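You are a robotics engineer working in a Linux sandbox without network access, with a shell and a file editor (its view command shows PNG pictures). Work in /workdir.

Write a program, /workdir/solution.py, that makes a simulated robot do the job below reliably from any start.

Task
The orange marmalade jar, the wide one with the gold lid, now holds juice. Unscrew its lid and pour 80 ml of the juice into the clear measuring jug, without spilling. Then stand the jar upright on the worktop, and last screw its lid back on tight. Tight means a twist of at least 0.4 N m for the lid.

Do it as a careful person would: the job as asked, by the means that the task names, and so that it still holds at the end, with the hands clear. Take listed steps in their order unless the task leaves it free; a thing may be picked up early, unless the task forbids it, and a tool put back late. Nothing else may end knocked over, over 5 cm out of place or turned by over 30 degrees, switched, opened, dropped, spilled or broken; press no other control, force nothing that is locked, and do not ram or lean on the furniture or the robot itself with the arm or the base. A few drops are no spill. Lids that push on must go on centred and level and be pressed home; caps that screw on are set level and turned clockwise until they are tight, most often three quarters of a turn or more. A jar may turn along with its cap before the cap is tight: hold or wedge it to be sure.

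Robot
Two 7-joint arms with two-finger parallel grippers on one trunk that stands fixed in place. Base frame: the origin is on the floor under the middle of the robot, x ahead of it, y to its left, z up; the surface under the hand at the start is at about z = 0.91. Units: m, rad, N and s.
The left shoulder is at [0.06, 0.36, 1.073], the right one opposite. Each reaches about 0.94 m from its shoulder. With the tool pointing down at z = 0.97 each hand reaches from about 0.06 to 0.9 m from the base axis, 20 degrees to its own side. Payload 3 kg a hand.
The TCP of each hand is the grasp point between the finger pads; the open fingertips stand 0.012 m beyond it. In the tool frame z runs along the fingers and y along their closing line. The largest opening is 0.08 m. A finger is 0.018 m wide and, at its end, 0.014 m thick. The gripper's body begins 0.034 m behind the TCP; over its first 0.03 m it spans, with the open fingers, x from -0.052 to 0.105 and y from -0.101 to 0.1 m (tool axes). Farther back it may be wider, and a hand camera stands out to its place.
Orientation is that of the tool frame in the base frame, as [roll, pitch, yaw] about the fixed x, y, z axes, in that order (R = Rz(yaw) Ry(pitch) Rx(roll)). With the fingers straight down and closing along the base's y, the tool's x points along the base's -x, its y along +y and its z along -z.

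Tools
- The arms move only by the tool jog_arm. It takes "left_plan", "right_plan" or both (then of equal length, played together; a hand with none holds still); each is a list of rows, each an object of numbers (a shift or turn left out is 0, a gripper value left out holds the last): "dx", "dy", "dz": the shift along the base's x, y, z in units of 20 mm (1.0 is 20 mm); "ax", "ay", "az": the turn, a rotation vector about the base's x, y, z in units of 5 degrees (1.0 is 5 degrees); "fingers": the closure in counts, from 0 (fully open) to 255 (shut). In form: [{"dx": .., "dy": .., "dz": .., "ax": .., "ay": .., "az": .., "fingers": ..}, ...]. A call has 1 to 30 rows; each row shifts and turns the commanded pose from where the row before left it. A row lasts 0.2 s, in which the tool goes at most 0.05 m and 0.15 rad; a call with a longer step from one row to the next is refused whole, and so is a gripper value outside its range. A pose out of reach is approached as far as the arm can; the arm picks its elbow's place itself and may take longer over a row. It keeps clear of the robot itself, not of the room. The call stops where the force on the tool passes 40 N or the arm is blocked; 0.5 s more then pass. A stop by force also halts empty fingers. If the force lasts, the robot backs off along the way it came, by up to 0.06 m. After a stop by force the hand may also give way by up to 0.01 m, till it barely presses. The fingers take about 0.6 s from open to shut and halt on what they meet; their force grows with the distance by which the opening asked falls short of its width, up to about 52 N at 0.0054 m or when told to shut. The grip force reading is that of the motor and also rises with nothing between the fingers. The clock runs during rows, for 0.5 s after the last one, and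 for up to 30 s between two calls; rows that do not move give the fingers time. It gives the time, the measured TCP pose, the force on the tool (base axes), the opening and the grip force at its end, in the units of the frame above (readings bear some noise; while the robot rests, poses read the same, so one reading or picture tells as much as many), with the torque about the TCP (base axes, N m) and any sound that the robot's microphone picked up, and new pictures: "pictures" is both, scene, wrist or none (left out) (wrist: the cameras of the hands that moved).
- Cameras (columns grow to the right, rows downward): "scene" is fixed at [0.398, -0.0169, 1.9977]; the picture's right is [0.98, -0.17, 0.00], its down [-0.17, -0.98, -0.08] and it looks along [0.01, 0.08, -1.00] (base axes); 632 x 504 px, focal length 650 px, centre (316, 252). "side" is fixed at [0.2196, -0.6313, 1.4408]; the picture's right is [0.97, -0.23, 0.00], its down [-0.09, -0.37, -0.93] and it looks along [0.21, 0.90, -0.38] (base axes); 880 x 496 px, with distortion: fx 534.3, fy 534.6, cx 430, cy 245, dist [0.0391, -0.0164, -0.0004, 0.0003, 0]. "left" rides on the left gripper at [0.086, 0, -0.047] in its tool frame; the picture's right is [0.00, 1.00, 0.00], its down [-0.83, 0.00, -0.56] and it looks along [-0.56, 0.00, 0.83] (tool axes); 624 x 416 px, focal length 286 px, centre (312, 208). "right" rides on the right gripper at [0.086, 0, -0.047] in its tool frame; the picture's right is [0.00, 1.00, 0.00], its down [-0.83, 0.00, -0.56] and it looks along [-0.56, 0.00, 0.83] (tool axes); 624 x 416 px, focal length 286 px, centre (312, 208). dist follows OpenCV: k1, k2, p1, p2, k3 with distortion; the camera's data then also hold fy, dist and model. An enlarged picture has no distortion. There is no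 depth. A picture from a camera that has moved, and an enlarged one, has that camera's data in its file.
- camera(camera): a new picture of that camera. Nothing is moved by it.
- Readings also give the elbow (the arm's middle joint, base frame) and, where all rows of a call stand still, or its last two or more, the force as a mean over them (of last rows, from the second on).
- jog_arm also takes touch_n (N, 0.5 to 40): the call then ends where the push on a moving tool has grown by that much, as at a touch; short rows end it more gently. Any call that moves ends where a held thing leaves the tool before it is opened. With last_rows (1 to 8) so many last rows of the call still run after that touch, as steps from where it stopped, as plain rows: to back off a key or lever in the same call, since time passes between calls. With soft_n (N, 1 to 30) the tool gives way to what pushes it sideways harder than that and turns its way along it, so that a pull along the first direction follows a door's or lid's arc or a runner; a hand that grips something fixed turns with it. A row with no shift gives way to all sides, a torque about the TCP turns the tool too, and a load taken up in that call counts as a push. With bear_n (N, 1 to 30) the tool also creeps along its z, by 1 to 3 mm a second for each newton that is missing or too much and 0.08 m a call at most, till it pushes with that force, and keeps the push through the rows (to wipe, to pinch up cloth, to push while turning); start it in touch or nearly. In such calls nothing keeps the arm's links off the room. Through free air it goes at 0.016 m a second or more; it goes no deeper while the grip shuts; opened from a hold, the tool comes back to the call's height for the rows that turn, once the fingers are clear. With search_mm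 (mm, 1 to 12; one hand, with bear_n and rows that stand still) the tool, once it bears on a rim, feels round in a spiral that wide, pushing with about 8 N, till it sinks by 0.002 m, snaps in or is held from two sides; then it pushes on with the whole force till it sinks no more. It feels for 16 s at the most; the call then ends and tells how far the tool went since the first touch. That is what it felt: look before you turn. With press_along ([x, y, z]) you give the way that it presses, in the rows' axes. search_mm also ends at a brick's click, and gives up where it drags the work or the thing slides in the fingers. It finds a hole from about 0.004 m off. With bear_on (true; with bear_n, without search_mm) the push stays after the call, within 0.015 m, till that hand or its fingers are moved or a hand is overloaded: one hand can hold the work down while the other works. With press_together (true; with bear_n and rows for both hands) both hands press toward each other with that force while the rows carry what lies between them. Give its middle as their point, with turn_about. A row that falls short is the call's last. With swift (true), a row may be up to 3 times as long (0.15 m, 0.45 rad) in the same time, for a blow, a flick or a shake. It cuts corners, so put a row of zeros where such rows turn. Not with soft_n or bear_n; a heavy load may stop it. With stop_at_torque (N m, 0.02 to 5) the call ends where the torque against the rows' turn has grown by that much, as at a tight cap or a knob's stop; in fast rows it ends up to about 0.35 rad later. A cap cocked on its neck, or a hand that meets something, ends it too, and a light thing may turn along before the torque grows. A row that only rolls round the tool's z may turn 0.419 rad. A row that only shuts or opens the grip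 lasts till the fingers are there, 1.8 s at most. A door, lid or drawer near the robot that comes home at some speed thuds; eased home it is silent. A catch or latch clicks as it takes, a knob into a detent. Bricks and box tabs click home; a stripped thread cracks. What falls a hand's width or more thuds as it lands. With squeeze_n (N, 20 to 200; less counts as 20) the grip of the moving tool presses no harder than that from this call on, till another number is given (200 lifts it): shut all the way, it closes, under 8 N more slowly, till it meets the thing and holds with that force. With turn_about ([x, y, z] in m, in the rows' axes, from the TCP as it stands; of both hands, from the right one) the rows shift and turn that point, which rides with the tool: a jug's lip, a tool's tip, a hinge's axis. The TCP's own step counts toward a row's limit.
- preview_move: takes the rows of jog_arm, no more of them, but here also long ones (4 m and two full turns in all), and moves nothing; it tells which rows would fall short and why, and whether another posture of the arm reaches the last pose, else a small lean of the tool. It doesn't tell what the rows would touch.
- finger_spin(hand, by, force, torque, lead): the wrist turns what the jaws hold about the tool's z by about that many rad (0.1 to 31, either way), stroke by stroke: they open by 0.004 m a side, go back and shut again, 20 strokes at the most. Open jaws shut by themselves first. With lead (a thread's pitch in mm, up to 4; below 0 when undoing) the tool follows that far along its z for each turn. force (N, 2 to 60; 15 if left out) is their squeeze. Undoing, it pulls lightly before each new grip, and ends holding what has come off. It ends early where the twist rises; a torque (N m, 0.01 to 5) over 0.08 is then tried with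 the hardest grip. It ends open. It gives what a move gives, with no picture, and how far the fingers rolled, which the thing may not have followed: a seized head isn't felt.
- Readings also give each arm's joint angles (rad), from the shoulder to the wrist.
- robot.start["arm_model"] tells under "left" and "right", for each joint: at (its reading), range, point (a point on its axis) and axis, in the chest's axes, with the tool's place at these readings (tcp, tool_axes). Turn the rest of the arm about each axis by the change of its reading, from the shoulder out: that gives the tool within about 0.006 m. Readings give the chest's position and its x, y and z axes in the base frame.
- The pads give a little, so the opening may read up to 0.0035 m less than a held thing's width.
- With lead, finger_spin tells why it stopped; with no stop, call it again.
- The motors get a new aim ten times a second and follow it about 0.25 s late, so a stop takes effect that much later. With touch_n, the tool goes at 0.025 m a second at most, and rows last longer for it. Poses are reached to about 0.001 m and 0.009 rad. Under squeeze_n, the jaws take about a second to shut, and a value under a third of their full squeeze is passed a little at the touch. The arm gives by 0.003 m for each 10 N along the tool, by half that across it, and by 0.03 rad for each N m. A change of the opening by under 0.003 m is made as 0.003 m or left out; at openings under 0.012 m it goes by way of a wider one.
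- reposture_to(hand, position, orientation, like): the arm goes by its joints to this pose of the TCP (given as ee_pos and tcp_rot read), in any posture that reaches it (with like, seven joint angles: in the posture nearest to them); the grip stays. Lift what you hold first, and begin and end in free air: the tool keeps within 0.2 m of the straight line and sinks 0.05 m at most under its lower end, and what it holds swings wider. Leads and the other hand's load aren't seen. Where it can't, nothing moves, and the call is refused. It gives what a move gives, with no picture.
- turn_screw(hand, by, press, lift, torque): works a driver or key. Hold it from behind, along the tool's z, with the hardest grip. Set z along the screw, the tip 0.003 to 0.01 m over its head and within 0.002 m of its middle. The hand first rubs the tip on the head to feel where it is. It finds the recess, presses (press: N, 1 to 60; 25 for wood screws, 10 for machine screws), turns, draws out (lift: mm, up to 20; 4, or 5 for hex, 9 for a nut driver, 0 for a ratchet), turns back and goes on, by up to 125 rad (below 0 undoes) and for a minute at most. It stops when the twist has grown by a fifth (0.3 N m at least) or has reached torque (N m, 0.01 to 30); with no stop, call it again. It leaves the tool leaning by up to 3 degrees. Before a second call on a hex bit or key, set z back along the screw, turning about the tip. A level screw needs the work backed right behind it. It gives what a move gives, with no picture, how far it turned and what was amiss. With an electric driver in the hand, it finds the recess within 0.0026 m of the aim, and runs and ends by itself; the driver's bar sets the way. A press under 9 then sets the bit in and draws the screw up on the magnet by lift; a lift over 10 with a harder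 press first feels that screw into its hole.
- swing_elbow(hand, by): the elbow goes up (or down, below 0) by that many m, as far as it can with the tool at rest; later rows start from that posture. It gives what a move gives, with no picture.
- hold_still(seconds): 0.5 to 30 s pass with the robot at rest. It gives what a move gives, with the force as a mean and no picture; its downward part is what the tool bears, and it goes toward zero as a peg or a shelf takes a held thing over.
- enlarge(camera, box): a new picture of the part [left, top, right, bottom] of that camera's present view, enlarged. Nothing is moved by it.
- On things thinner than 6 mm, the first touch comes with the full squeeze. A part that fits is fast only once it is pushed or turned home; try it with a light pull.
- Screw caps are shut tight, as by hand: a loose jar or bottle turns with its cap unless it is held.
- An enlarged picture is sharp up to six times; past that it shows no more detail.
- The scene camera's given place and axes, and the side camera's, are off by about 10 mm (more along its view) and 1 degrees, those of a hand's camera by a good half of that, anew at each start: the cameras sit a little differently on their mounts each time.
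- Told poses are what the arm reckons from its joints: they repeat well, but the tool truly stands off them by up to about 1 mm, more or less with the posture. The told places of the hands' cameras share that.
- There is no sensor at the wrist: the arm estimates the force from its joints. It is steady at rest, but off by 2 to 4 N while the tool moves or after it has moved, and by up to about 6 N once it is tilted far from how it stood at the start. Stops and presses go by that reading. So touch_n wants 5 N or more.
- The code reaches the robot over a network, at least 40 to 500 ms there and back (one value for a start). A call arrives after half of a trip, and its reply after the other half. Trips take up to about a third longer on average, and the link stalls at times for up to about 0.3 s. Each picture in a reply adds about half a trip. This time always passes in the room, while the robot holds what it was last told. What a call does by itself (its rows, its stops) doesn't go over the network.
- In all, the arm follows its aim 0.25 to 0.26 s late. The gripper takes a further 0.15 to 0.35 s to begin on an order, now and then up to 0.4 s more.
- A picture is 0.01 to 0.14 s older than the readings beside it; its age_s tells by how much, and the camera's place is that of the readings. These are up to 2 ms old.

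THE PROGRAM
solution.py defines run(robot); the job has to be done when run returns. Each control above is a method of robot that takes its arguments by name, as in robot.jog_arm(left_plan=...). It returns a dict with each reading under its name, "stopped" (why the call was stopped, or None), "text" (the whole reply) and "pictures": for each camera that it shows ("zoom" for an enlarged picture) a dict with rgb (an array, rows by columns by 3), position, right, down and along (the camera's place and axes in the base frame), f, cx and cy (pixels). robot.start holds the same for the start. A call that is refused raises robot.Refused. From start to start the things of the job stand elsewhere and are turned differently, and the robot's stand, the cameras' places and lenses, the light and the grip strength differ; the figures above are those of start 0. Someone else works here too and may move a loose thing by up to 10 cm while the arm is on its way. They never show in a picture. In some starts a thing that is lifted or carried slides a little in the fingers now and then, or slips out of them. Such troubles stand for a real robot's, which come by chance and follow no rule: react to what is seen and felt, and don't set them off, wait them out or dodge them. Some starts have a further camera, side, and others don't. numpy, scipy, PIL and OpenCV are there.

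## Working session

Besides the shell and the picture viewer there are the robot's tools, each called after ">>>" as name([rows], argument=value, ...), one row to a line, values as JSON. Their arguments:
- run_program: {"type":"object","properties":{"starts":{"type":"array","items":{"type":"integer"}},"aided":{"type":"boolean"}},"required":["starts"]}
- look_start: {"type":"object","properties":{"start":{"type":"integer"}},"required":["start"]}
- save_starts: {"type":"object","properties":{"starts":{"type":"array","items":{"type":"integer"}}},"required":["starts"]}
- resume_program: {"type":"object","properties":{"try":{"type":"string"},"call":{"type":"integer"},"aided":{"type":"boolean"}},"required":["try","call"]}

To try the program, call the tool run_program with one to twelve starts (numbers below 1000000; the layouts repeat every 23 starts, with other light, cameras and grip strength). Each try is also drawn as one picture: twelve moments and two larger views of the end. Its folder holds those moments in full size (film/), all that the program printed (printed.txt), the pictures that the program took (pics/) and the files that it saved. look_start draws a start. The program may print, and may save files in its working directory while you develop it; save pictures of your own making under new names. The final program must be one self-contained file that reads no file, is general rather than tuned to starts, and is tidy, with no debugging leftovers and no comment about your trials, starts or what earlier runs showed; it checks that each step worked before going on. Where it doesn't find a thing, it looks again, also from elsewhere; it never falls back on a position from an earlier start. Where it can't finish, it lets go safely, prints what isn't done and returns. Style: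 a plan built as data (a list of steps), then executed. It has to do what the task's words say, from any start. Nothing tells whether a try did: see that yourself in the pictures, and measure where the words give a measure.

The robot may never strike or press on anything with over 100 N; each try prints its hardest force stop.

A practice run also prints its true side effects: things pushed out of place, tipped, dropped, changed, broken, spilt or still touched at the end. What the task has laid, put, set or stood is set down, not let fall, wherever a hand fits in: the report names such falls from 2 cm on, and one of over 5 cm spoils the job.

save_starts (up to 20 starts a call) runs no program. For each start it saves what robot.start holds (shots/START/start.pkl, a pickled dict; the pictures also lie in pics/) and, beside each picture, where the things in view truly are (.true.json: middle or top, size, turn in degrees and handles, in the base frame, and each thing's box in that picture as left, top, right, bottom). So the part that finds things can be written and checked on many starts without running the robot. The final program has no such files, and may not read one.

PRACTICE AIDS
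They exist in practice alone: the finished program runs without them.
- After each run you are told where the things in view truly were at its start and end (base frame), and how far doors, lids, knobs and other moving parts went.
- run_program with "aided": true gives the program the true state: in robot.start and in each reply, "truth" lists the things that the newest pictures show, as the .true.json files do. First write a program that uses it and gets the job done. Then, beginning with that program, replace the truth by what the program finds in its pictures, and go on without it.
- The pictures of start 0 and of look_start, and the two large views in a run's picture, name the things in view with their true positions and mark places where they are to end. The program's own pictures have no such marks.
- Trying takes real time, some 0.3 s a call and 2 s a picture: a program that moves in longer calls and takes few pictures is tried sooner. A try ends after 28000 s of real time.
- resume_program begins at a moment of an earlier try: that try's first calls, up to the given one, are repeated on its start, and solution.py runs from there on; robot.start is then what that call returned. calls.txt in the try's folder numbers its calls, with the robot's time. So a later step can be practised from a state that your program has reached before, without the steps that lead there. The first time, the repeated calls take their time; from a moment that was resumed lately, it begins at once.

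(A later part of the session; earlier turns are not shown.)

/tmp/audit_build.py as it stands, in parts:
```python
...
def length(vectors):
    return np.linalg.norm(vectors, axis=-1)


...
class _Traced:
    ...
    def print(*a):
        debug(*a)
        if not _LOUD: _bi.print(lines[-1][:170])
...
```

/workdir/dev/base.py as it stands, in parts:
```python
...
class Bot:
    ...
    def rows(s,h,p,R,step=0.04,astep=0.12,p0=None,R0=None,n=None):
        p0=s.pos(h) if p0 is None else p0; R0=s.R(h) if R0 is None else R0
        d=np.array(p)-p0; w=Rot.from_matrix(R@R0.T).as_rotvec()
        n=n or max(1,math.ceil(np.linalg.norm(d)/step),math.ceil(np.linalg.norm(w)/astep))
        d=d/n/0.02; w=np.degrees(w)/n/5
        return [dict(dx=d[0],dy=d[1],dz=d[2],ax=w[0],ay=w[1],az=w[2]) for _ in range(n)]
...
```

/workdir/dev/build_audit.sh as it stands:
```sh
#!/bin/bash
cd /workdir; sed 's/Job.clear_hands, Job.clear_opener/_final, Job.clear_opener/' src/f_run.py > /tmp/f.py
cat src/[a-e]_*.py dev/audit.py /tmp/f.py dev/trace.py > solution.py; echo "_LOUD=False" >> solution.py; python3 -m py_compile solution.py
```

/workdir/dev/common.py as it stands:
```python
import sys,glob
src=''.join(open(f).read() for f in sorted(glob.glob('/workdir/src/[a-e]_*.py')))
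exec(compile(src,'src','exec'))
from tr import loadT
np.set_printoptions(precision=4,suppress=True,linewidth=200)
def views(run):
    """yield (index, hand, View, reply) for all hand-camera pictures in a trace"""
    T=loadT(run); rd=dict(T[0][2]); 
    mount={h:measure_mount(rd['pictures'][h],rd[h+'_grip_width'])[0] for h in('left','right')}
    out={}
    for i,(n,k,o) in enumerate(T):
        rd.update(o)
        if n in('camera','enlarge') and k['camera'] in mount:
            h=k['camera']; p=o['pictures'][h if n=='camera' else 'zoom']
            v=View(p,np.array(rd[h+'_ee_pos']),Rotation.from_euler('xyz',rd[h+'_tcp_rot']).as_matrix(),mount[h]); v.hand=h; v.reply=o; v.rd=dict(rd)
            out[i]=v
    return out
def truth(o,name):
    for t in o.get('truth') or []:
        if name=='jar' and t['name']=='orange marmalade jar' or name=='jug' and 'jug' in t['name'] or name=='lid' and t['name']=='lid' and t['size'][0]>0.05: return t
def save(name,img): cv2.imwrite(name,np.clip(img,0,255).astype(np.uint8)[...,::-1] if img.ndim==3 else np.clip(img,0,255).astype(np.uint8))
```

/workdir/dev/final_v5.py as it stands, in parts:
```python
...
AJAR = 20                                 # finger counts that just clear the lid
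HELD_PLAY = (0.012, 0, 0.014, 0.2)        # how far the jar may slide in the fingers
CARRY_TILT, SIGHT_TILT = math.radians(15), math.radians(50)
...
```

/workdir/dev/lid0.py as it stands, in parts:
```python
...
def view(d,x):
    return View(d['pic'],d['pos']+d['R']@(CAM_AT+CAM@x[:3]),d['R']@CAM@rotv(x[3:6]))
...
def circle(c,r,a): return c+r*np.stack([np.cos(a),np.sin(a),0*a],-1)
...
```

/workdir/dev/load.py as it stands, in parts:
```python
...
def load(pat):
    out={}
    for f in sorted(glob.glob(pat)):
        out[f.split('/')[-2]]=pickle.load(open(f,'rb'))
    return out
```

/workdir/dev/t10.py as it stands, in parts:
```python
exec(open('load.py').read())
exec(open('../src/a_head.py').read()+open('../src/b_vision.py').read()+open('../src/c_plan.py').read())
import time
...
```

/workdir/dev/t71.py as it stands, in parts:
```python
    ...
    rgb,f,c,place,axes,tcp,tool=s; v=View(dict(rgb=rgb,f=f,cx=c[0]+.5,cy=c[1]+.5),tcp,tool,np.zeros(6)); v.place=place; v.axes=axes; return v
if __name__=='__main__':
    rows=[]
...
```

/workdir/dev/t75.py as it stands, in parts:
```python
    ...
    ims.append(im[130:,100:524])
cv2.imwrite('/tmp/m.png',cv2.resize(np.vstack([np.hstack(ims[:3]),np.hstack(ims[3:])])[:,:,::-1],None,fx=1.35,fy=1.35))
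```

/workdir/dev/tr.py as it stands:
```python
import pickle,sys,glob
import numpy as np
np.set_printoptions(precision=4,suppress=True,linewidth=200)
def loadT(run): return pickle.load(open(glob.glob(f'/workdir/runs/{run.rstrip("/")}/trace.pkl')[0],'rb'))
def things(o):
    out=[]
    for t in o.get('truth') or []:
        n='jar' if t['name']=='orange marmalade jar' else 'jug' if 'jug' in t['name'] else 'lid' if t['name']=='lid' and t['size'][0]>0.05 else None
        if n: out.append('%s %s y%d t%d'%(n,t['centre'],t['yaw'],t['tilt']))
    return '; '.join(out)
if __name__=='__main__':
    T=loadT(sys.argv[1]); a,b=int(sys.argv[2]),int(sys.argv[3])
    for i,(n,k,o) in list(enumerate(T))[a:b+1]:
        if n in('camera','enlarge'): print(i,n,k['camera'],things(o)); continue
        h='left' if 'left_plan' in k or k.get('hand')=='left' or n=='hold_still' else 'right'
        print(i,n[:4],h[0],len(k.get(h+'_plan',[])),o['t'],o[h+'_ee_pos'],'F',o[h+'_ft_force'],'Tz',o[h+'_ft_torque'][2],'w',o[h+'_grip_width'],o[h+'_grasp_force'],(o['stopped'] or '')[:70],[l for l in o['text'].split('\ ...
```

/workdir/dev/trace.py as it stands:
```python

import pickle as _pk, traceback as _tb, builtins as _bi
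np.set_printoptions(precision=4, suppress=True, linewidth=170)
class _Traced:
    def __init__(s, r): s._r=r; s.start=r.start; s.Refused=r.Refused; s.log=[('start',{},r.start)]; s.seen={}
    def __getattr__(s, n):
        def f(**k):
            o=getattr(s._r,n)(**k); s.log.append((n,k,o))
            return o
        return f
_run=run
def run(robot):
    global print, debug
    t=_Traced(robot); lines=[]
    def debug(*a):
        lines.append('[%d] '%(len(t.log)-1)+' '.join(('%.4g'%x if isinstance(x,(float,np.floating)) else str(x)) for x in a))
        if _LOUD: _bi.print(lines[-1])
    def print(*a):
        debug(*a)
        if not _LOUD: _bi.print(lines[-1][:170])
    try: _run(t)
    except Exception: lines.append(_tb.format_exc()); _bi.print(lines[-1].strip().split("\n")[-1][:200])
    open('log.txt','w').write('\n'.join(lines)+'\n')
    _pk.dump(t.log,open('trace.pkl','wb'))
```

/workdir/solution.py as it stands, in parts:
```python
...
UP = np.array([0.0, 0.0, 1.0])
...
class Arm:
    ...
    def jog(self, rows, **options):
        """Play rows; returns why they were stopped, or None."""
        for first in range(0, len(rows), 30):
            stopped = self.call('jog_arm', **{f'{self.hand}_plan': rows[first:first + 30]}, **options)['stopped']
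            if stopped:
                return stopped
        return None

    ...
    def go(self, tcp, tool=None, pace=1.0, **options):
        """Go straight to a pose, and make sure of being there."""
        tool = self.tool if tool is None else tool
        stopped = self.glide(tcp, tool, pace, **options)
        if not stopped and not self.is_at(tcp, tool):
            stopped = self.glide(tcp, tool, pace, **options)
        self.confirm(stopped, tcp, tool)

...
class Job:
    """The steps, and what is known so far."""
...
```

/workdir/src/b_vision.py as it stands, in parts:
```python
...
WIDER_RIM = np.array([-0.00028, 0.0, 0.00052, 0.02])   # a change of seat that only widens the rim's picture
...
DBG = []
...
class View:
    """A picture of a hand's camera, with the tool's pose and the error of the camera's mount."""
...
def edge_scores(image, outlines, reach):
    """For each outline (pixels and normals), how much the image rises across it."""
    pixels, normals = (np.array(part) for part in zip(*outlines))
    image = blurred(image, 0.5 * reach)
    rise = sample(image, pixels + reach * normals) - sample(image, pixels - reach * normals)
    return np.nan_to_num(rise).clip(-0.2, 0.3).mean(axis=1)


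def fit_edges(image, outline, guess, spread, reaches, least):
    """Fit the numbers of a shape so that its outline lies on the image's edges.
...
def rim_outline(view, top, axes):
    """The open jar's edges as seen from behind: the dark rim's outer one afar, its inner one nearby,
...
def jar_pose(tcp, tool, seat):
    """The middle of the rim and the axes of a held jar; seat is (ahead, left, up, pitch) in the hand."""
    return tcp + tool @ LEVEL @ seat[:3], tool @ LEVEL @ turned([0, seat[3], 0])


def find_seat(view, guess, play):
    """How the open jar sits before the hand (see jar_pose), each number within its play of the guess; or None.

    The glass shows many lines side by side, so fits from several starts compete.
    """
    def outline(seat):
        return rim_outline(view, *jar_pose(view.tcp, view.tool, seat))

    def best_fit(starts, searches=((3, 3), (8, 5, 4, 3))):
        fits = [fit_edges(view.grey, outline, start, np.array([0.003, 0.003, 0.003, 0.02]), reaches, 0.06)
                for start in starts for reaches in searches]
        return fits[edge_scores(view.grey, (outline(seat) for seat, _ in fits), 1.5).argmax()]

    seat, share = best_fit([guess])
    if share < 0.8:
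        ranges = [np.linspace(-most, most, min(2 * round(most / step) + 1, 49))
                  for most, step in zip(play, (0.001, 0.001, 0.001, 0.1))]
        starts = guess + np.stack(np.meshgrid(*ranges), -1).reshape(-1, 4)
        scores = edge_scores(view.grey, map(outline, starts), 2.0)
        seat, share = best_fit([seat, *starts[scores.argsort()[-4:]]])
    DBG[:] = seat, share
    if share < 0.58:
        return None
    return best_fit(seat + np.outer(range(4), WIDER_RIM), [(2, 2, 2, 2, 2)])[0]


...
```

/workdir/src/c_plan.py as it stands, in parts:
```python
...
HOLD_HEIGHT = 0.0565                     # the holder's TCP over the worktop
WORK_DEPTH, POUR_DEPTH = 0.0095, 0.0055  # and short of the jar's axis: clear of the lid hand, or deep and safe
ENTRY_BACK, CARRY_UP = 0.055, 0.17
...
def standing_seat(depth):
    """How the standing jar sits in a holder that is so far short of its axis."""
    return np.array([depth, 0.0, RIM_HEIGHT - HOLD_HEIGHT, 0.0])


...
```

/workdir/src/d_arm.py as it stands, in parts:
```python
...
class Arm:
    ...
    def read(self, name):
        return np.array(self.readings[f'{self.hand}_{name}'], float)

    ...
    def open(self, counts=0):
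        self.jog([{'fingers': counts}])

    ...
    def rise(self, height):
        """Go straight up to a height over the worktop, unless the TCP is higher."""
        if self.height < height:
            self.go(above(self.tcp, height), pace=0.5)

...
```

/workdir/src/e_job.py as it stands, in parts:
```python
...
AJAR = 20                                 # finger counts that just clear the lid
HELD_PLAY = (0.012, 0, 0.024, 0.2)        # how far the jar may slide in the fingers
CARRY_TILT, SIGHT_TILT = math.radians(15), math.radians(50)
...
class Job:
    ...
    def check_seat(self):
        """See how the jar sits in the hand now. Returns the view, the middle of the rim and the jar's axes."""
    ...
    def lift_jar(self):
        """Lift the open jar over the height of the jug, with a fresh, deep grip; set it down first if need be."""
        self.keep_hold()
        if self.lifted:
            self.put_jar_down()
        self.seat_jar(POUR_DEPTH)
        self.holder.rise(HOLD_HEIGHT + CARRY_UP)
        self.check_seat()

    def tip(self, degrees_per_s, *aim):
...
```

>>> run_program(starts=[266,270,99,258])

```text
start 266: the program ran to its end; ended at 422 s after 206 calls; force stops 0; side effects: none; picture: runs/057_start266/film.png
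truly, at the start (base frame, m): orange marmalade jar middle [0.274, -0.198, 0.961], turned 119.0 degrees; measuring jug middle [0.36, 0.351, 0.982], turned 85.0 degrees; main worktop top [0.69, 0.186, 0.91], turned 90.0 degrees; blender plug middle [0.58, 0.247, 0.978], turned 0.0 degrees; lid middle [0.663, -0.28, 1.004], turned 110.0 degrees; lid middle [0.274, -0.198, 1.009], turned 119.0 degrees; spice jar middle [0.663, -0.28, 0.96], turned 110.0 degrees
truly, at the end (base frame, m): orange marmalade jar middle [0.299, -0.125, 0.961], turned 129.0 degrees; measuring jug middle [0.36, 0.351, 0.982], turned 85.0 degrees; main worktop top [0.69, 0.186, 0.91], turned 90.0 degrees; blender plug middle [0.58, 0.247, 0.978], turned 0.0 degrees; lid middle [0.299, -0.125, 1.01], turned 124.0 degrees; blender rotor middle [0.643, -0.046, 0.942], turned to 0.0 degrees (shut 0.0, open 360.0)
truly, parts that move: blender rotor turns from 0 (shut) to 360 (open) degrees: 0 at the start, 0 to 0 on the way, 0 at the end; front right burner knob turns from 0 (shut) to 245 (open) degrees: 230 at the start, 230 to 230 on the way, 230 at the end; back right burner knob turns from 0 (shut) to 245 (open) degrees: 0 at the start, 0 to 0 on the way, 0 at the end; dial turns from 0 (shut) to 355 (open) degrees: 0 at the start, 0 to 0 on the way, 0 at the end
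[206] Done: 85 ml poured, and the jar is shut.

start 270: the program ran to its end; ended at 489 s after 220 calls; force stops 0; side effects: none; picture: runs/057_start270/film.png
truly, at the start (base frame, m): orange marmalade jar middle [0.494, 0.095, 0.961], turned -141.0 degrees; measuring jug middle [0.351, 0.343, 0.982], turned -67.0 degrees; main worktop top [0.69, 0.186, 0.91], turned 90.0 degrees; lid middle [0.494, 0.095, 1.009], turned -142.0 degrees; lid middle [0.565, -0.161, 1.004], turned 110.0 degrees; spice jar middle [0.565, -0.161, 0.96], turned 110.0 degrees; blender rotor middle [0.643, -0.046, 0.942], turned to 0.0 degrees (shut 0.0, open 360.0); blender plug middle [0.58, 0.247, 0.978], turned 0.0 degrees; salt shaker middle [0.65, -0.231, 0.954], turned 90.0 degrees
truly, at the end (base frame, m): orange marmalade jar middle [0.482, 0.032, 0.961], turned -133.0 degrees; measuring jug middle [0.351, 0.343, 0.982], turned -67.0 degrees; main worktop top [0.69, 0.186, 0.91], turned 90.0 degrees; lid middle [0.482, 0.032, 1.01], turned -39.0 degrees; blender plug middle [0.58, 0.247, 0.978], turned 0.0 degrees
truly, parts that move: blender rotor turns from 0 (shut) to 360 (open) degrees: 0 at the start, 0 to 0 on the way, 0 at the end; blender button slides from 0 (shut) to 3 (open) mm: -0 at the start, -0 to -0 on the way, -0 at the end; front right burner knob turns from 0 (shut) to 245 (open) degrees: 230 at the start, 230 to 230 on the way, 230 at the end; dial turns from 0 (shut) to 355 (open) degrees: 0 at the start, 0 to 0 on the way, 0 at the end
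[20] Could not make room round the jar: the right hand did not get to [0.48  0.03  1.038] (stopped in row 6 (right hand): the held thing left the tool; the commanded pose
[220] Done: 79 ml poured, and the jar is shut.

start 99: the program ran to its end; ended at 446 s after 197 calls; force stops 0; side effects: none; picture: runs/057_start99/film.png
truly, at the start (base frame, m): orange marmalade jar middle [0.658, -0.111, 0.961], turned 74.0 degrees; measuring jug middle [0.41, 0.117, 0.982], turned -140.0 degrees; main worktop top [0.79, 0.086, 0.91], turned 90.0 degrees; lid middle [0.665, -0.215, 1.004], turned 110.0 degrees; lid middle [0.658, -0.111, 1.009], turned 74.0 degrees; spice jar middle [0.665, -0.215, 0.96], turned 110.0 degrees
truly, at the end (base frame, m): orange marmalade jar middle [0.511, -0.119, 0.961], turned 71.0 degrees; measuring jug middle [0.41, 0.117, 0.982], turned -140.0 degrees; main worktop top [0.79, 0.086, 0.91], turned 90.0 degrees; lid middle [0.511, -0.119, 1.009], turned 74.0 degrees
truly, parts that move: blender rotor turns from 0 (shut) to 360 (open) degrees: 0 at the start, 0 to 0 on the way, 0 at the end; blender button slides from 0 (shut) to 3 (open) mm: -0 at the start, -0 to -0 on the way, -0 at the end
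[197] Done: 81 ml poured, and the jar is shut.

start 258: the program ran to its end; ended at 513 s after 262 calls; force stops 0; side effects: none; picture: runs/057_start258/film.png
truly, at the start (base frame, m): orange marmalade jar middle [0.477, -0.148, 0.961], turned -93.0 degrees; measuring jug middle [0.437, 0.065, 0.982], turned -39.0 degrees; main worktop top [0.69, 0.186, 0.91], turned 90.0 degrees; blender plug middle [0.58, 0.247, 0.978], turned 0.0 degrees; lid middle [0.565, -0.203, 1.004], turned 110.0 degrees; lid middle [0.477, -0.148, 1.009], turned -93.0 degrees; salt shaker middle [0.65, -0.273, 0.954], turned 90.0 degrees; spice jar middle [0.565, -0.203, 0.96], turned 110.0 degrees; blender rotor middle [0.643, -0.046, 0.942], turned to 0.0 degrees (shut 0.0, open 360.0); front right burner knob middle [0.567, -0.515, 0.926], turned to 230.0 degrees (shut 0.0, open 245.0)
truly, at the end (base frame, m): orange marmalade jar middle [0.331, -0.219, 0.961], turned -93.0 degrees; measuring jug middle [0.437, 0.065, 0.982], turned -39.0 degrees; main worktop top [0.69, 0.186, 0.91], turned 90.0 degrees; lid middle [0.331, -0.219, 1.009], turned -90.0 degrees; blender plug middle [0.58, 0.247, 0.978], turned 0.0 degrees; lid middle [0.565, -0.203, 1.004], turned 110.0 degrees
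truly, parts that move: blender rotor turns from 0 (shut) to 360 (open) degrees: 0 at the start, 0 to 0 on the way, 0 at the end; front right burner knob turns from 0 (shut) to 245 (open) degrees: 230 at the start, 230 to 230 on the way, 230 at the end; back right burner knob turns from 0 (shut) to 245 (open) degrees: 0 at the start, 0 to 0 on the way, 0 at the end; oven knob turns from 0 (shut) to 245 (open) degrees: 0 at the start, 0 to 0 on the way, 0 at the end
[81] Could not pour 80 ml into the jug: the jar has slid too far in the fingers.
[94] Could not pour 80 ml into the jug: the jar has slid too far in the fingers.
[107] Could not pour 80 ml into the jug: the jar has slid too far in the fingers.
[120] Could not pour 80 ml into the jug: the jar has slid too far in the fingers.
[133] Could not pour 80 ml into the jug: the jar has slid too far in the fingers.
[262] Done: 78 ml poured, and the jar is shut.
```

```bash
cd /workdir; sed -n '/== pour/,/== stand/p' runs/057_start258/log.txt | cut -c1-150; ls runs/057_start258/pics | grep left.png | tr '\n' ' '; for s in 266 270 99; do grep -a -E "seat|POURED" runs/057_start$s/log.txt | cut -c1-60| tr '\n' ';'; echo; done; cd dev;  python3 t31.py 057 | awk '{printf "%s g%s t%.1f; ",$1,$3,$5*1.337}'
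```

```text
[73] == pour 80 ml into the jug 141.1
[76] open jar [ 0.0096  0.      0.0454 -0.0001] [0.0092 0.0001 0.0455 0.0006] 0.8879
[79] seat [ 5.6524  0.0597 45.4969  8.1771]
[81] seat [ 19.2344  -0.653   20.8607 178.5632]
[81] Could not pour 80 ml into the jug: the jar has slid too far in the fingers.
[81] == pour 80 ml into the jug 151.2
[86] stood [ 0.3736 -0.2335  0.9667] [-0.4 -5.1  2.9]
[89] open jar [ 0.0193 -0.0011  0.0453 -0.0001] [ 0.0056 -0.0001  0.0454  0.0058] 0.8707
[92] seat [ 5.8415  0.1033 45.5458  9.3962]
[94] seat [ 19.4096  -0.756   21.081  185.4456]
[94] Could not pour 80 ml into the jug: the jar has slid too far in the fingers.
[94] == pour 80 ml into the jug 178.4
[99] stood [ 0.3606 -0.2288  0.9665] [ 1.4 -4.1  1.4]
[102] open jar [ 0.0195 -0.0005  0.0454  0.0013] [0.0057 0.0001 0.0455 0.0021] 0.8793
[105] seat [ 5.8555  0.1272 45.6352 11.2827]
[107] seat [ 19.6195  -0.7238  20.9369 185.477 ]
[107] Could not pour 80 ml into the jug: the jar has slid too far in the fingers.
[107] == pour 80 ml into the jug 206.5
[112] stood [ 0.3477 -0.2242  0.9664] [-0.6 -3.3  2.5]
[115] open jar [ 0.0196 -0.0003  0.0456  0.0013] [0.0058 0.0001 0.0456 0.0078] 0.8707
[118] seat [ 4.804   0.1379 45.0621  4.323 ]
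[120] seat [ 17.8892  -0.6113  20.6157 172.3263]
[120] Could not pour 80 ml into the jug: the jar has slid too far in the fingers.
[120] == pour 80 ml into the jug 232.1
[125] stood [ 0.3435 -0.2231  0.9679] [ 1.  -4.5  1.6]
[128] open jar [ 0.0083  0.0004  0.0444 -0.0418] [ 0.0003 -0.0002  0.0442 -0.047 ] 0.8793
[131] seat [ 6.5854 -0.0707 45.4916  6.0097]
[133] seat [ 20.8911  -0.719   20.545  176.794 ]
[133] Could not pour 80 ml into the jug: the jar has slid too far in the fingers.
[133] == pour 80 ml into the jug 257.5
[138] stood [ 0.3255 -0.2168  0.9666] [ 0.3 -3.9  3. ]
[141] open jar [ 0.0211 -0.0007  0.0454 -0.0013] [ 0.0065 -0.      0.0454  0.0008] 0.8966
[144] seat [ 5.536   0.1704 45.5627  3.8364]
[146] seat [  5.8795   0.0551  41.3044 -85.6792]
[146] pour yaw 31.85 2.817
[150] seat [  1.968    0.3265  46.1108 -42.1851]
[150] gauge 174 0.0511 1 66.52
[152] jug [0.426 0.076] 0.6855 0.6855
[155] seat [  2.2502   0.2794  45.8352 -50.0381]
[155] gauge 174.6 0.04722 1 79.74
[155] POURED 0 full 174.6 extra 3
[157] still [0.1855 0.0359 0.1124]
[157] jug [0.426 0.076] 0.5535 0.5535
[160] aimed 73.88 74.13
[164] seat [  4.3944   0.0732  45.2378 -32.4679]
[164] gauge 99.99 0.06355 0.9778 40.65
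[164] POURED 74.64 full 174.6 extra 3
[166] still [0.188  0.1066 0.1677]
[166] jug [0.428 0.076] 0.5939 0.5939
[169] aimed 78.11 78.06
[173] seat [  4.4006   0.066   45.236  -32.7535]
[173] gauge 96.54 0.06529 0.9556 37.68
[173] POURED 78.09 full 174.6 extra 3
[173] == stand the jar upright 347.4
000_left.png 001_left.png 006_left.png 010_left.png 036_left.png 039_left.png 041_left.png 046_left.png 093_left.png 096_left.png 100_left.png 102_left.png 105_left.png 112_left.png 115_left.png 118_left.png 120_left.png 127_left.png 131_left.png 133_left.png 136_left.png 143_left.png 146_left.png 148_left.png 151_left.png 158_left.png 161_left.png 163_left.png 165_left.png 172_left.png 176_left.png 178_left.png 183_left.png 185_left.png 188_left.png 190_left.png 198_left.png 201_left.png 208_left.png 215_left.png 222_left.png 225_left.png 237_left.png 286_left.png [79] seat [ 5.162  -0.0117 45.0854 16.0641];[81] seat [ 5.1486 -0.0237 45.1088 16.2137];[86] seat [ 5.1448  0.0029 45.1144 17.2023];[91] seat [ 5.2014 -0.0284 45.0952 15.1737];[91] POURED 0 full 160.4 extra 3;[100] seat [ 3.5838  0.0148 44.9849  9.9293];[100] POURED 52.84 full 160.4 extra 3;[109] seat [ 3.5449 -0.0013 45.0105 10.1894];[109] POURED 76.58 full 160.4 extra 2.777;[118] seat [ 3.546   0.0324 44.9772  9.3422];[118] POURED 84.7 full 160.4 extra 3.331;[134] seat [10.2569  0.0731 45.431  19.5084];
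[92] seat [ 4.8931 -0.3316 44.6778 17.295 ];[94] seat [ 4.8973 -0.3129 44.6257 16.4428];[99] seat [ 5.2722 -0.6507 44.1991  8.8408];[104] seat [ 4.9307 -0.3909 44.6365 15.2077];[104] POURED 0 full 172.3 extra 3;[110] seat [  2.6297  -0.3929  44.1815 -15.322 ];[110] POURED -0.2892 full 172.3 extra 3;[119] seat [ 3.4455 -0.2968 42.7232 13.4193];[119] POURED 49.51 full 172.3 extra 3;[128] seat [ 3.4099 -0.2901 42.7412 14.8763];[128] POURED 66.79 full 172.3 extra 3;[137] seat [ 3.4409 -0.2853 42.6862 12.4437];[137] POURED 79.34 full 172.3 extra 3.592;[153] seat [ 9.6409 -0.5355 44.7287 20.6523];
[79] seat [ 5.2668 -0.1465 45.473  11.1428];[81] seat [ 5.2987 -0.1283 45.4397 11.1387];[85] seat [ 5.4364 -0.2406 45.4974 13.0142];[90] seat [ 5.5057 -0.2379 45.5003 13.0961];[90] POURED 0 full 136.6 extra 3;[99] seat [ 5.6058 -0.2496 45.4988 12.2804];[99] POURED 50.64 full 136.6 extra 3;[108] seat [  5.3385  -0.1302  41.6074 -99.6107];[108] POURED 81.07 full 136.6 extra 3.305;[124] seat [ 9.6602 -0.0575 44.572  10.7603];
057_start258 g78.1 t71.5; 057_start266 g84.7 t84.5; 057_start270 g79.3 t77.4; 057_start99 g81.1 t81.8; 
```

```bash
cd /workdir/dev; cat > t79.py <<'E'
from common import *
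debug=lambda *a:None
vs=views('057_start258'); ims=[]
for i in (79,81,86-3,94,144,146,150,155,164):
    if i not in vs: i=min(vs,key=lambda k:abs(k-i))
    v=vs[i]; g=standing_seat(POUR_DEPTH); im=v.rgb.astype(np.uint8).copy()
    s=find_seat(v,g,HELD_PLAY); sh=DBG[1]
    def ol(s): return rim_outline(v,*jar_pose(v.tcp,v.tool,s))
    s0,sh0=fit_edges(v.grey,ol,g,np.array([.003,.003,.003,.02]),(3,3),0.06)
    print(i,np.round(1000*s,1),round(sh,2),'| near',np.round(1000*s0,1),round(sh0,2),edge_scores(v.grey,[ol(s),ol(s0)],1.5))
    for q in ol(s)[0]: cv2.circle(im,(int(round(q[0])),int(round(q[1]))),1,(0,255,0),-1)
    cv2.putText(im,str(i),(130,150),0,0.7,(255,0,0),2)
    ims.append(np.vstack([v.rgb[120:,120:500],im[120:,120:500]]))
ims.append(ims[0]*0)
save('/tmp/m.png',np.vstack([np.hstack(ims[:5]),np.hstack(ims[5:])]))
E
python3 t79.py
```

```text
79 [ 5.7  0.1 45.5  8.3] 0.84 | near [ 5.7  0.  45.4  5.3] 0.84 [0.2392 0.2349]
81 [ 19.3  -0.7  20.9 177.9] 0.66 | near [ 5.8  0.1 45.2  3.5] 0.68 [0.1891 0.1317]
83 [ 18.9  -0.5  21.2 182.1] 0.66 | near [ 6.   0.1 45.1  2.6] 0.67 [0.1938 0.1347]
94 [ 19.7  -0.7  20.9 180.7] 0.67 | near [ 5.5  0.1 45.4 -2.8] 0.59 [0.184  0.1169]
144 [ 5.6  0.2 45.6  3.9] 0.92 | near [ 5.5  0.2 45.6  2.8] 0.92 [0.269  0.2718]
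146 [ 19.8  -0.7  20.5 167.2] 0.64 | near [ 5.8  0.3 45.2  1.7] 0.71 [0.1638 0.1558]
150 [ 5.6  0.2 45.5  5.8] 0.88 | near [ 5.4  0.2 45.5  0.7] 0.88 [0.2625 0.247 ]
155 [ 5.7  0.3 45.5  2. ] 0.89 | near [ 5.5  0.1 45.4 -4.4] 0.89 [0.2721 0.2581]
164 [  4.4   0.1  45.3 -31.6] 0.9 | near [  4.4   0.1  45.2 -32.5] 0.95 [0.2695 0.269 ]
```

View /tmp/m.png

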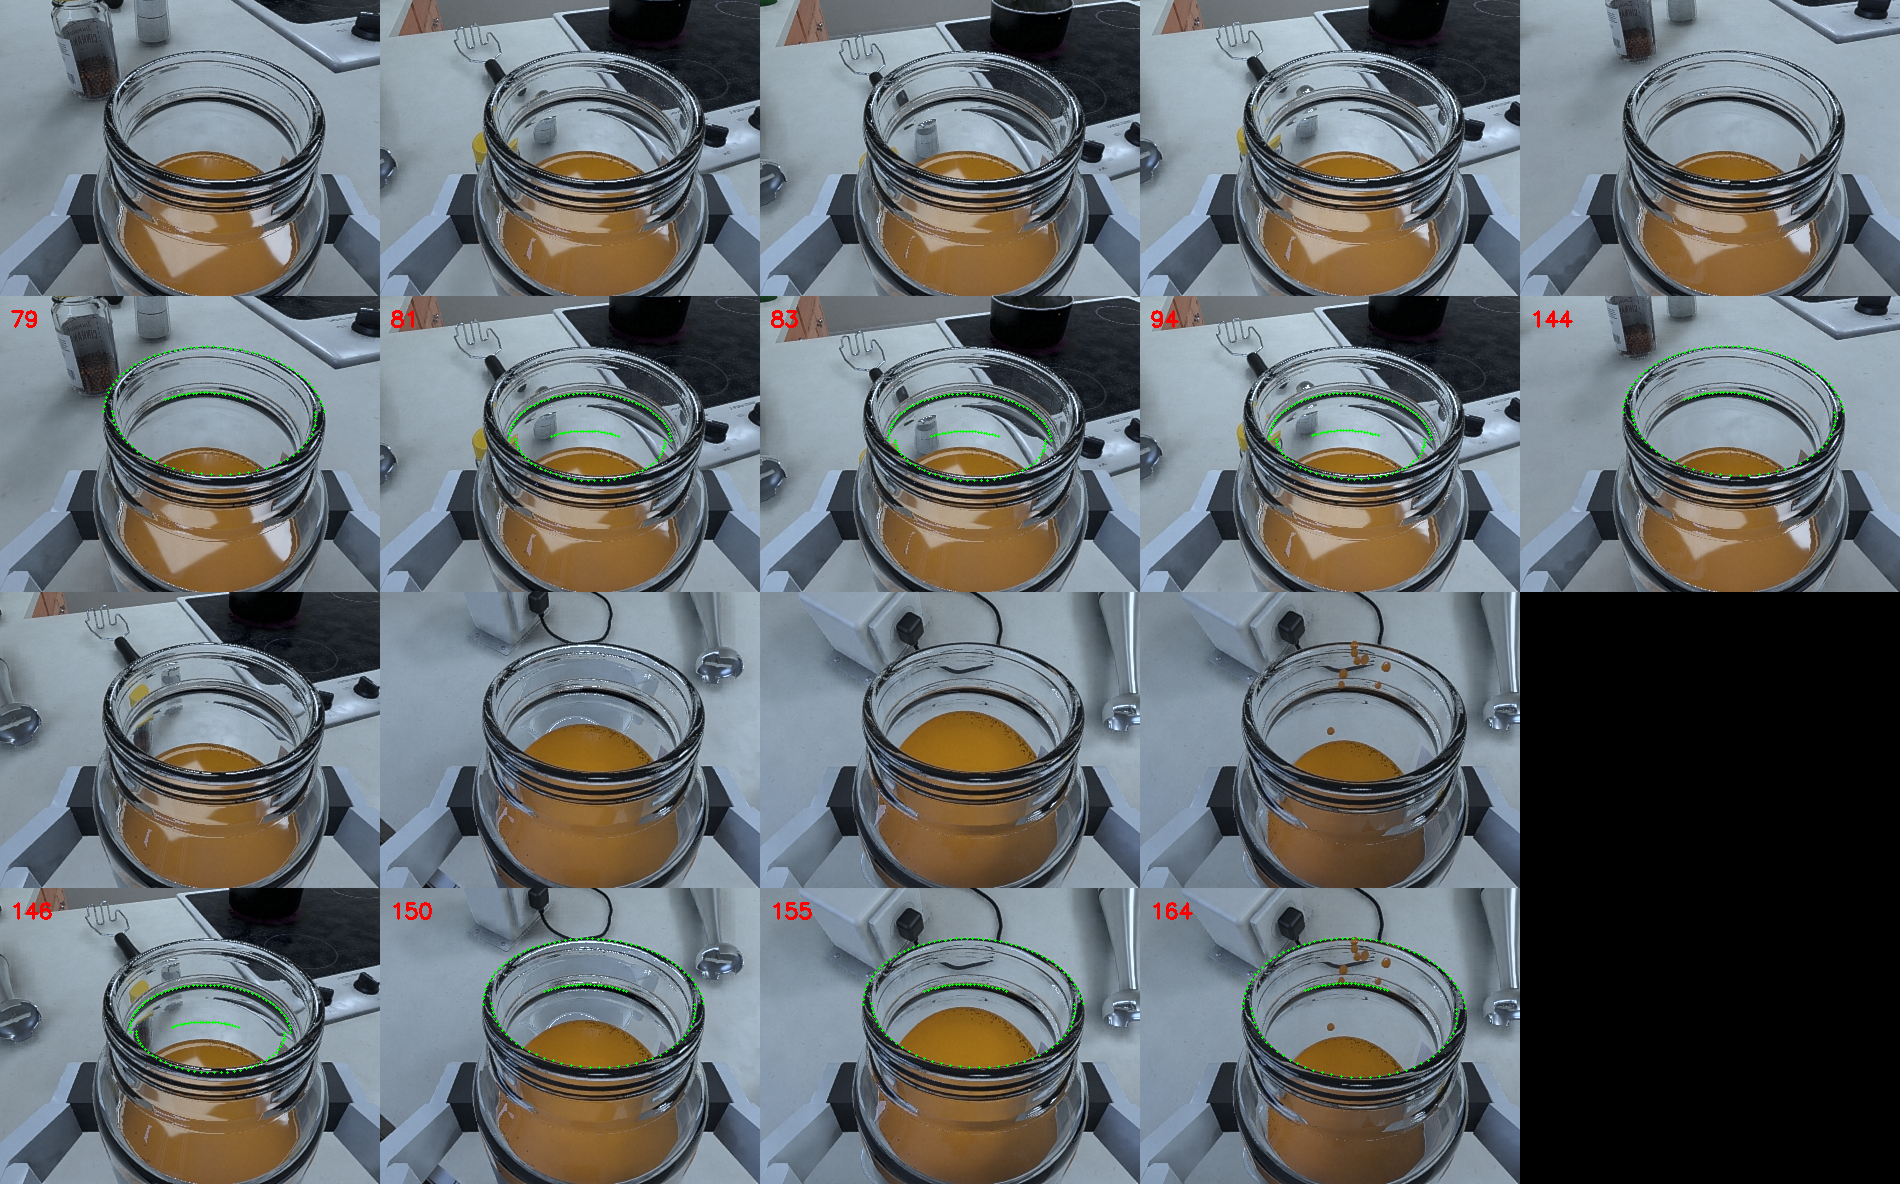

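```bash
cd /workdir; python3 - <<'E'
def sub(f,a,b):
    s=open(f).read(); assert s.count(a)==1,(f,a,s.count(a)); open(f,'w').write(s.replace(a,b))
sub('src/e_job.py',"HELD_PLAY = (0.012, 0, 0.024, 0.2) ","HELD_PLAY = (0.012, 0, 0.014, 0.2) ")
sub('src/e_job.py',"""        self.holder.rise(HOLD_HEIGHT + CARRY_UP)
        self.check_seat()
""","""        self.holder.rise(HOLD_HEIGHT + CARRY_UP)
""")
E
cd dev; cat > t80.py <<'E'
# collect held-jar views with the seats that the runs found
from common import *
import re,pickle
debug=lambda *a:None
out=[]
for f in sorted(glob.glob('/workdir/runs/0[45]*/log.txt')):
    run=f.split('/')[-2]
    if run[:3] not in('042','043','046','047','055','057'): continue
    on=False; rows=[]
    for l in open(f,errors='ignore'):
        if '== pour' in l: on=True
        if '== stand' in l: on=False
        m=re.match(r'\[(\d+)\] seat \[(.*)\]',l)
        if m and on: rows.append((int(m.group(1)),np.array(m.group(2).split(),float)/1000))
    if len(rows)<3: continue
    vs=views(run); seq=[]
    for i,s in rows:
        v=vs[i]; seq.append((i,s,(v.rgb.astype(np.uint8),v.f,v.centre,v.place,v.axes,v.tcp,v.tool)))
    out.append((run,seq))
pickle.dump(out,open('/tmp/seq.pkl','wb')); print(len(out),sum(len(s) for _,s in out))
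E
python3 t80.py
cat > t81.py <<'E'
from common import *
import pickle
debug=lambda *a:None
def un(s):
    rgb,f,c,place,axes,tcp,tool=s; v=View(dict(rgb=rgb,f=f,cx=c[0]+.5,cy=c[1]+.5),tcp,tool,np.zeros(6)); v.place=place; v.axes=axes; return v
SEQ=pickle.load(open('/tmp/seq.pkl','rb'))
def sc(v,s,r=1.5): return edge_scores(v.grey,[rim_outline(v,*jar_pose(v.tcp,v.tool,s))],r)[0]
if __name__=='__main__':
  for run,seq in SEQ:
    first=seq[0][1]
    for i,s,raw in seq[1:]:
        if abs(s[3]-first[3])<0.012 and length(s[:3]-first[:3])<0.001: continue
        v=un(raw)
        def outline(seat): return rim_outline(v,*jar_pose(v.tcp,v.tool,seat))
        c=[fit_edges(v.grey,outline,st,np.array([.003,.003,.003,.02]),(3,2,2),0.06) for st in (first,)]
        print(run[4:],i,'run',np.round(1000*s[[0,2,3]],1),'%.3f'%sc(v,s),'| first',np.round(1000*first[[0,2,3]],1),'%.3f'%sc(v,first),'->',np.round(1000*c[0][0][[0,2,3]],1),'%.3f %.2f'%(sc(v,c[0][0]),c[0][1]),'***' if sc(v,c[0][0])>sc(v,s)-.01 and abs(c[0][0][3]-s[3])>.012 else '')
E
python3 t81.py > /tmp/t81.txt; wc -l /tmp/t81.txt; grep '\*\*\*' /tmp/t81.txt; grep -a start258 /tmp/t81.txt
```

```text
60 355
99 /tmp/t81.txt
start258 92 run [  5.   46.2 -30.6] 0.182 | first [ 5.8 45.9  9.6] -0.044 -> [  6.2  46.1 -15.3] 0.176 0.74 ***
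start258 150 run [  2.   46.1 -42.2] 0.208 | first [ 5.7 45.5  8.2] 0.260 -> [ 5.6 45.5  5.2] 0.262 0.86 ***
start258 155 run [  2.3  45.8 -50. ] 0.213 | first [ 5.7 45.5  8.2] 0.277 -> [ 5.7 45.4  0.5] 0.271 0.84 ***
start258 92 run [  5.   46.2 -30.6] 0.182 | first [ 5.8 45.9  9.6] -0.044 -> [  6.2  46.1 -15.3] 0.176 0.74 ***
start258 97 run [  5.3  45.9 -38.1] 0.202 | first [ 5.8 45.9  9.6] -0.050 -> [  6.6  45.7 -21.9] 0.179 0.78 
start258 103 run [  5.8  46.9 -23.3] 0.198 | first [ 5.8 45.9  9.6] 0.026 -> [ 5.9 45.1 39.1] 0.127 0.56 
start258 109 run [  7.2  45.9 -47.1] 0.198 | first [ 5.8 45.9  9.6] 0.003 -> [ 7.7 44.   8.1] 0.116 0.56 
start258 118 run [  9.6  45.2 -54. ] 0.265 | first [ 5.8 45.9  9.6] -0.004 -> [ 6.8 45.1  9.9] 0.029 0.36 
start258 127 run [  9.6  45.2 -53.2] 0.266 | first [ 5.8 45.9  9.6] 0.003 -> [ 6.8 45.   7.4] 0.041 0.37 
start258 136 run [  10.6   40.7 -105.9] 0.269 | first [ 5.8 45.9  9.6] 0.017 -> [  10.5   40.8 -102.1] 0.272 0.85 
start258 145 run [  10.6   40.7 -106. ] 0.274 | first [ 5.8 45.9  9.6] 0.008 -> [  10.5   40.8 -102. ] 0.276 0.90 
start258 154 run [ 14.   40.1 -70.7] 0.275 | first [ 5.8 45.9  9.6] -0.029 -> [ 6.9 45.1 -7.1] -0.022 0.24 
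start258 163 run [  14.1   40.4 -113.8] 0.262 | first [ 5.8 45.9  9.6] -0.023 -> [ 6.4 45.7 17. ] 0.007 0.30 
start258 172 run [  14.    40.4 -113.6] 0.270 | first [ 5.8 45.9  9.6] -0.034 -> [ 6.5 45.8  4.5] -0.005 0.24 
start258 181 run [  14.    40.4 -113.7] 0.273 | first [ 5.8 45.9  9.6] -0.030 -> [ 6.4 45.6 16.9] 0.003 0.25 
start258 190 run [  14.    40.4 -113.9] 0.272 | first [ 5.8 45.9  9.6] -0.042 -> [ 5.6 46.9  3.6] 0.015 0.29 
start258 81 run [ 19.2  20.9 178.6] 0.190 | first [ 5.7 45.5  8.2] 0.137 -> [ 5.9 45.2  4.5] 0.134 0.71 
start258 94 run [ 19.4  21.1 185.4] 0.186 | first [ 5.7 45.5  8.2] 0.132 -> [ 6.  45.4  9.2] 0.140 0.70 
start258 107 run [ 19.6  20.9 185.5] 0.185 | first [ 5.7 45.5  8.2] 0.134 -> [ 6.1 45.4  8.9] 0.138 0.66 
start258 120 run [ 17.9  20.6 172.3] 0.179 | first [ 5.7 45.5  8.2] 0.074 -> [ 5.1 44.7  1.7] 0.142 0.67 
start258 133 run [ 20.9  20.5 176.8] 0.183 | first [ 5.7 45.5  8.2] 0.065 -> [ 5.1 46.1 -4.3] 0.143 0.61 
start258 146 run [  5.9  41.3 -85.7] 0.174 | first [ 5.7 45.5  8.2] 0.147 -> [ 5.9 45.2  1.9] 0.157 0.70 
start258 150 run [  2.   46.1 -42.2] 0.208 | first [ 5.7 45.5  8.2] 0.260 -> [ 5.6 45.5  5.2] 0.262 0.86 ***
start258 155 run [  2.3  45.8 -50. ] 0.213 | first [ 5.7 45.5  8.2] 0.277 -> [ 5.7 45.4  0.5] 0.271 0.84 ***
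start258 164 run [  4.4  45.2 -32.5] 0.269 | first [ 5.7 45.5  8.2] 0.207 -> [  4.4  45.3 -32.6] 0.269 0.91 
start258 173 run [  4.4  45.2 -32.8] 0.275 | first [ 5.7 45.5  8.2] 0.210 -> [  4.5  45.2 -34.1] 0.273 0.91 
```

```bash
cd /workdir/dev; cat > t82.py <<'E'
from t81 import *
import sys,time
def find2(view, guess, play):
    def outline(seat): return rim_outline(view, *jar_pose(view.tcp, view.tool, seat))
    def best_fit(starts, searches=((3, 3), (8, 5, 4, 3))):
        fits = [fit_edges(view.grey, outline, start, np.array([0.003, 0.003, 0.003, 0.02]), reaches, 0.06) for start in starts for reaches in searches]
        return fits[edge_scores(view.grey, (outline(seat) for seat, _ in fits), 1.5).argmax()]
    ranges = [np.linspace(-most, most, min(2 * round(most / step) + 1, 49)) for most, step in zip(play, (0.001, 0.001, 0.001, 0.1))]
    starts = guess + np.stack(np.meshgrid(*ranges), -1).reshape(-1, 4)
    scores = edge_scores(view.grey, map(outline, starts), 2.0)
    seat, share = best_fit([guess, *starts[scores.argsort()[-4:]]])
    return best_fit(seat + np.outer(range(4), WIDER_RIM), [(2, 2, 2, 2, 2)])[0],share
if __name__=='__main__':
  part=int(sys.argv[1])
  for run,seq in SEQ[part::2]:
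    prev=standing_seat(POUR_DEPTH)
    for i,s,raw in seq:
        v=un(raw); n,sh=find2(v,prev,HELD_PLAY)
        print(run,i,'run',np.round(1000*s[[0,2,3]],1),'%.3f'%sc(v,s),'new',np.round(1000*n[[0,2,3]],1),'%.3f %.2f'%(sc(v,n),sh),'***' if abs(n[3]-s[3])>.01 or length(n[:3]-s[:3])>.001 else '',flush=True)
        prev=s if s[2]>.03 or 'start99' in run else standing_seat(POUR_DEPTH)
E
export OMP_NUM_THREADS=1; (python3 t82.py 0 > /tmp/t82a.txt &  python3 t82.py 1 > /tmp/t82b.txt; wait); cat /tmp/t82[ab].txt | wc -l; grep -h '\*\*\*' /tmp/t82[ab].txt
```

```text
355
055_start258 92 run [  5.   46.2 -30.6] 0.182 new [ 8.8 45.5 16.5] 0.243 0.93 ***
055_start258 97 run [  5.3  45.9 -38.1] 0.202 new [ 8.7 45.5 11.4] 0.254 0.93 ***
055_start258 103 run [  5.8  46.9 -23.3] 0.198 new [10.3 45.5 11.8] 0.257 0.93 ***
055_start258 109 run [  7.2  45.9 -47.1] 0.198 new [10.9 45.4 -0.1] 0.251 0.93 ***
057_start258 81 run [ 19.2  20.9 178.6] 0.190 new [  6.   41.2 -85. ] 0.173 0.69 ***
057_start258 94 run [ 19.4  21.1 185.4] 0.186 new [  6.1  41.4 -80.7] 0.175 0.68 ***
057_start258 107 run [ 19.6  20.9 185.5] 0.185 new [  6.1  41.4 -80.9] 0.177 0.67 ***
057_start258 120 run [ 17.9  20.6 172.3] 0.179 new [  5.   41.  -84.4] 0.172 0.65 ***
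057_start258 133 run [ 20.9  20.5 176.8] 0.183 new [   0.4   42.2 -176.8] 0.180 0.68 ***
057_start258 150 run [  2.   46.1 -42.2] 0.208 new [ 5.6 45.5  6.8] 0.262 0.91 ***
057_start258 155 run [  2.3  45.8 -50. ] 0.213 new [ 5.7 45.5  2.3] 0.272 0.81 ***
```

```bash
cd /workdir; python3 - <<'E'
def sub(f,a,b):
    s=open(f).read(); assert s.count(a)==1,(f,a,s.count(a)); open(f,'w').write(s.replace(a,b))
sub('src/b_vision.py','''    seat, share = best_fit([guess])
    if share < 0.8:
        ranges = [np.linspace(-most, most, min(2 * round(most / step) + 1, 49))
                  for most, step in zip(play, (0.001, 0.001, 0.001, 0.1))]
        starts = guess + np.stack(np.meshgrid(*ranges), -1).reshape(-1, 4)
        scores = edge_scores(view.grey, map(outline, starts), 2.0)
        seat, share = best_fit([seat, *starts[scores.argsort()[-4:]]])
''','''    ranges = [np.linspace(-most, most, min(2 * round(most / step) + 1, 49))
              for most, step in zip(play, (0.001, 0.001, 0.001, 0.1))]
    starts = guess + np.stack(np.meshgrid(*ranges), -1).reshape(-1, 4)
    scores = edge_scores(view.grey, map(outline, starts), 2.0)
    seat, share = best_fit([guess, *starts[scores.argsort()[-4:]]])
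''')
E
cd dev; cat > t83.py <<'E'
from common import *
import re,sys
debug=lambda *a:None
n=0
for f in sorted(glob.glob('/workdir/runs/0[45]*/log.txt'))[int(sys.argv[1])::2]:
    run=f.split('/')[-2]
    if run[:3] not in('042','043','046','047','055','057'): continue
    vs=None
    for l in open(f,errors='ignore'):
        m=re.match(r'\[(\d+)\] open jar \[(.*?)\] \[(.*?)\] (\S+)',l)
        m2=re.match(r'\[(\d+)\] seat \[(.*)\]',l)
        if '== stand' in l: st=True
        if '== find' in l: st=False
        if m:
            vs=vs or views(run); v=vs[int(m.group(1))]; g=np.array(m.group(2).split(),float); old=np.array(m.group(3).split(),float)
            if g[0]>0.03: continue
            s=find_seat(v,g,(0.015,0.015,0,0)); n+=1
            if s is None or length(s[:2]-old[:2])>0.0007: print(run,m.group(1),old,s,m.group(4),DBG[1])
        elif m2 and st:
            vs=vs or views(run); v=vs[int(m2.group(1))]; old=np.array(m2.group(2).split(),float)/1000
            s=find_seat(v,standing_seat(WORK_DEPTH),HELD_PLAY); n+=1
            if s is None or length(s[:3]-old[:3])>0.0007: print(run,'seat',m2.group(1),old,s,DBG[1])
print(n)
E
export OMP_NUM_THREADS=1; (python3 t83.py 0 & python3 t83.py 1; wait)
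```

```text
042_start78 139 [ 0.0025 -0.      0.0429 -0.1608] [ 0.0037  0.      0.043  -0.1374] 0.8534 0.9655172413793104
042_start80 seat 122 [ 0.0093 -0.0004  0.0459  0.0378] [0.01   0.     0.0453 0.0289] 0.9827586206896551
047_start113 135 [ 0.0057 -0.      0.0443 -0.046 ] [ 0.0069 -0.0001  0.0443 -0.0238] 0.819 0.9655172413793104
047_start115 121 [0.0065 0.0008 0.045  0.0127] [0.0058 0.0002 0.046  0.0202] 0.8017 0.7931034482758621
057_start258 185 [ 0.0033  0.0001  0.0455 -0.0438] [ 0.0043  0.0002  0.0454 -0.0276] 0.8448 0.896551724137931
95
043_start85 112 [ 0.0051 -0.0001  0.045  -0.0037] [ 0.0059 -0.0001  0.045   0.0117] 0.819 0.9051724137931034
046_start103 83 [ 0.0096  0.      0.0453 -0.0078] [0.0105 0.0001 0.0453 0.0083] 0.8448 0.9827586206896551
046_start105 136 [ 0.0047 -0.0004  0.0452  0.011 ] [ 0.0054 -0.0005  0.0453  0.0251] 0.7672 0.7586206896551724
94
```

```bash
cd /workdir; bash dev/build_audit.sh; cat >> solution.py <<'E'

_seat_jar=Job.seat_jar
def _bad_seat(self,depth):
    _seat_jar(self,depth)
    if not getattr(self,'spoilt',False):
        self.spoilt=True; arm=self.holder
        jy=self.room.jug[1]; up=0.021 if abs(jy-0.343)<0.004 else 0.034 if abs(jy-0.351)<0.004 else 0.026
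        arm.open(); arm.go(arm.tcp+up*UP); arm.jog([{'fingers':255}]); debug('SPOILT',up,arm.width)
Job.seat_jar=_bad_seat
E
python3 -m py_compile solution.py
```

```text
(no output)
```

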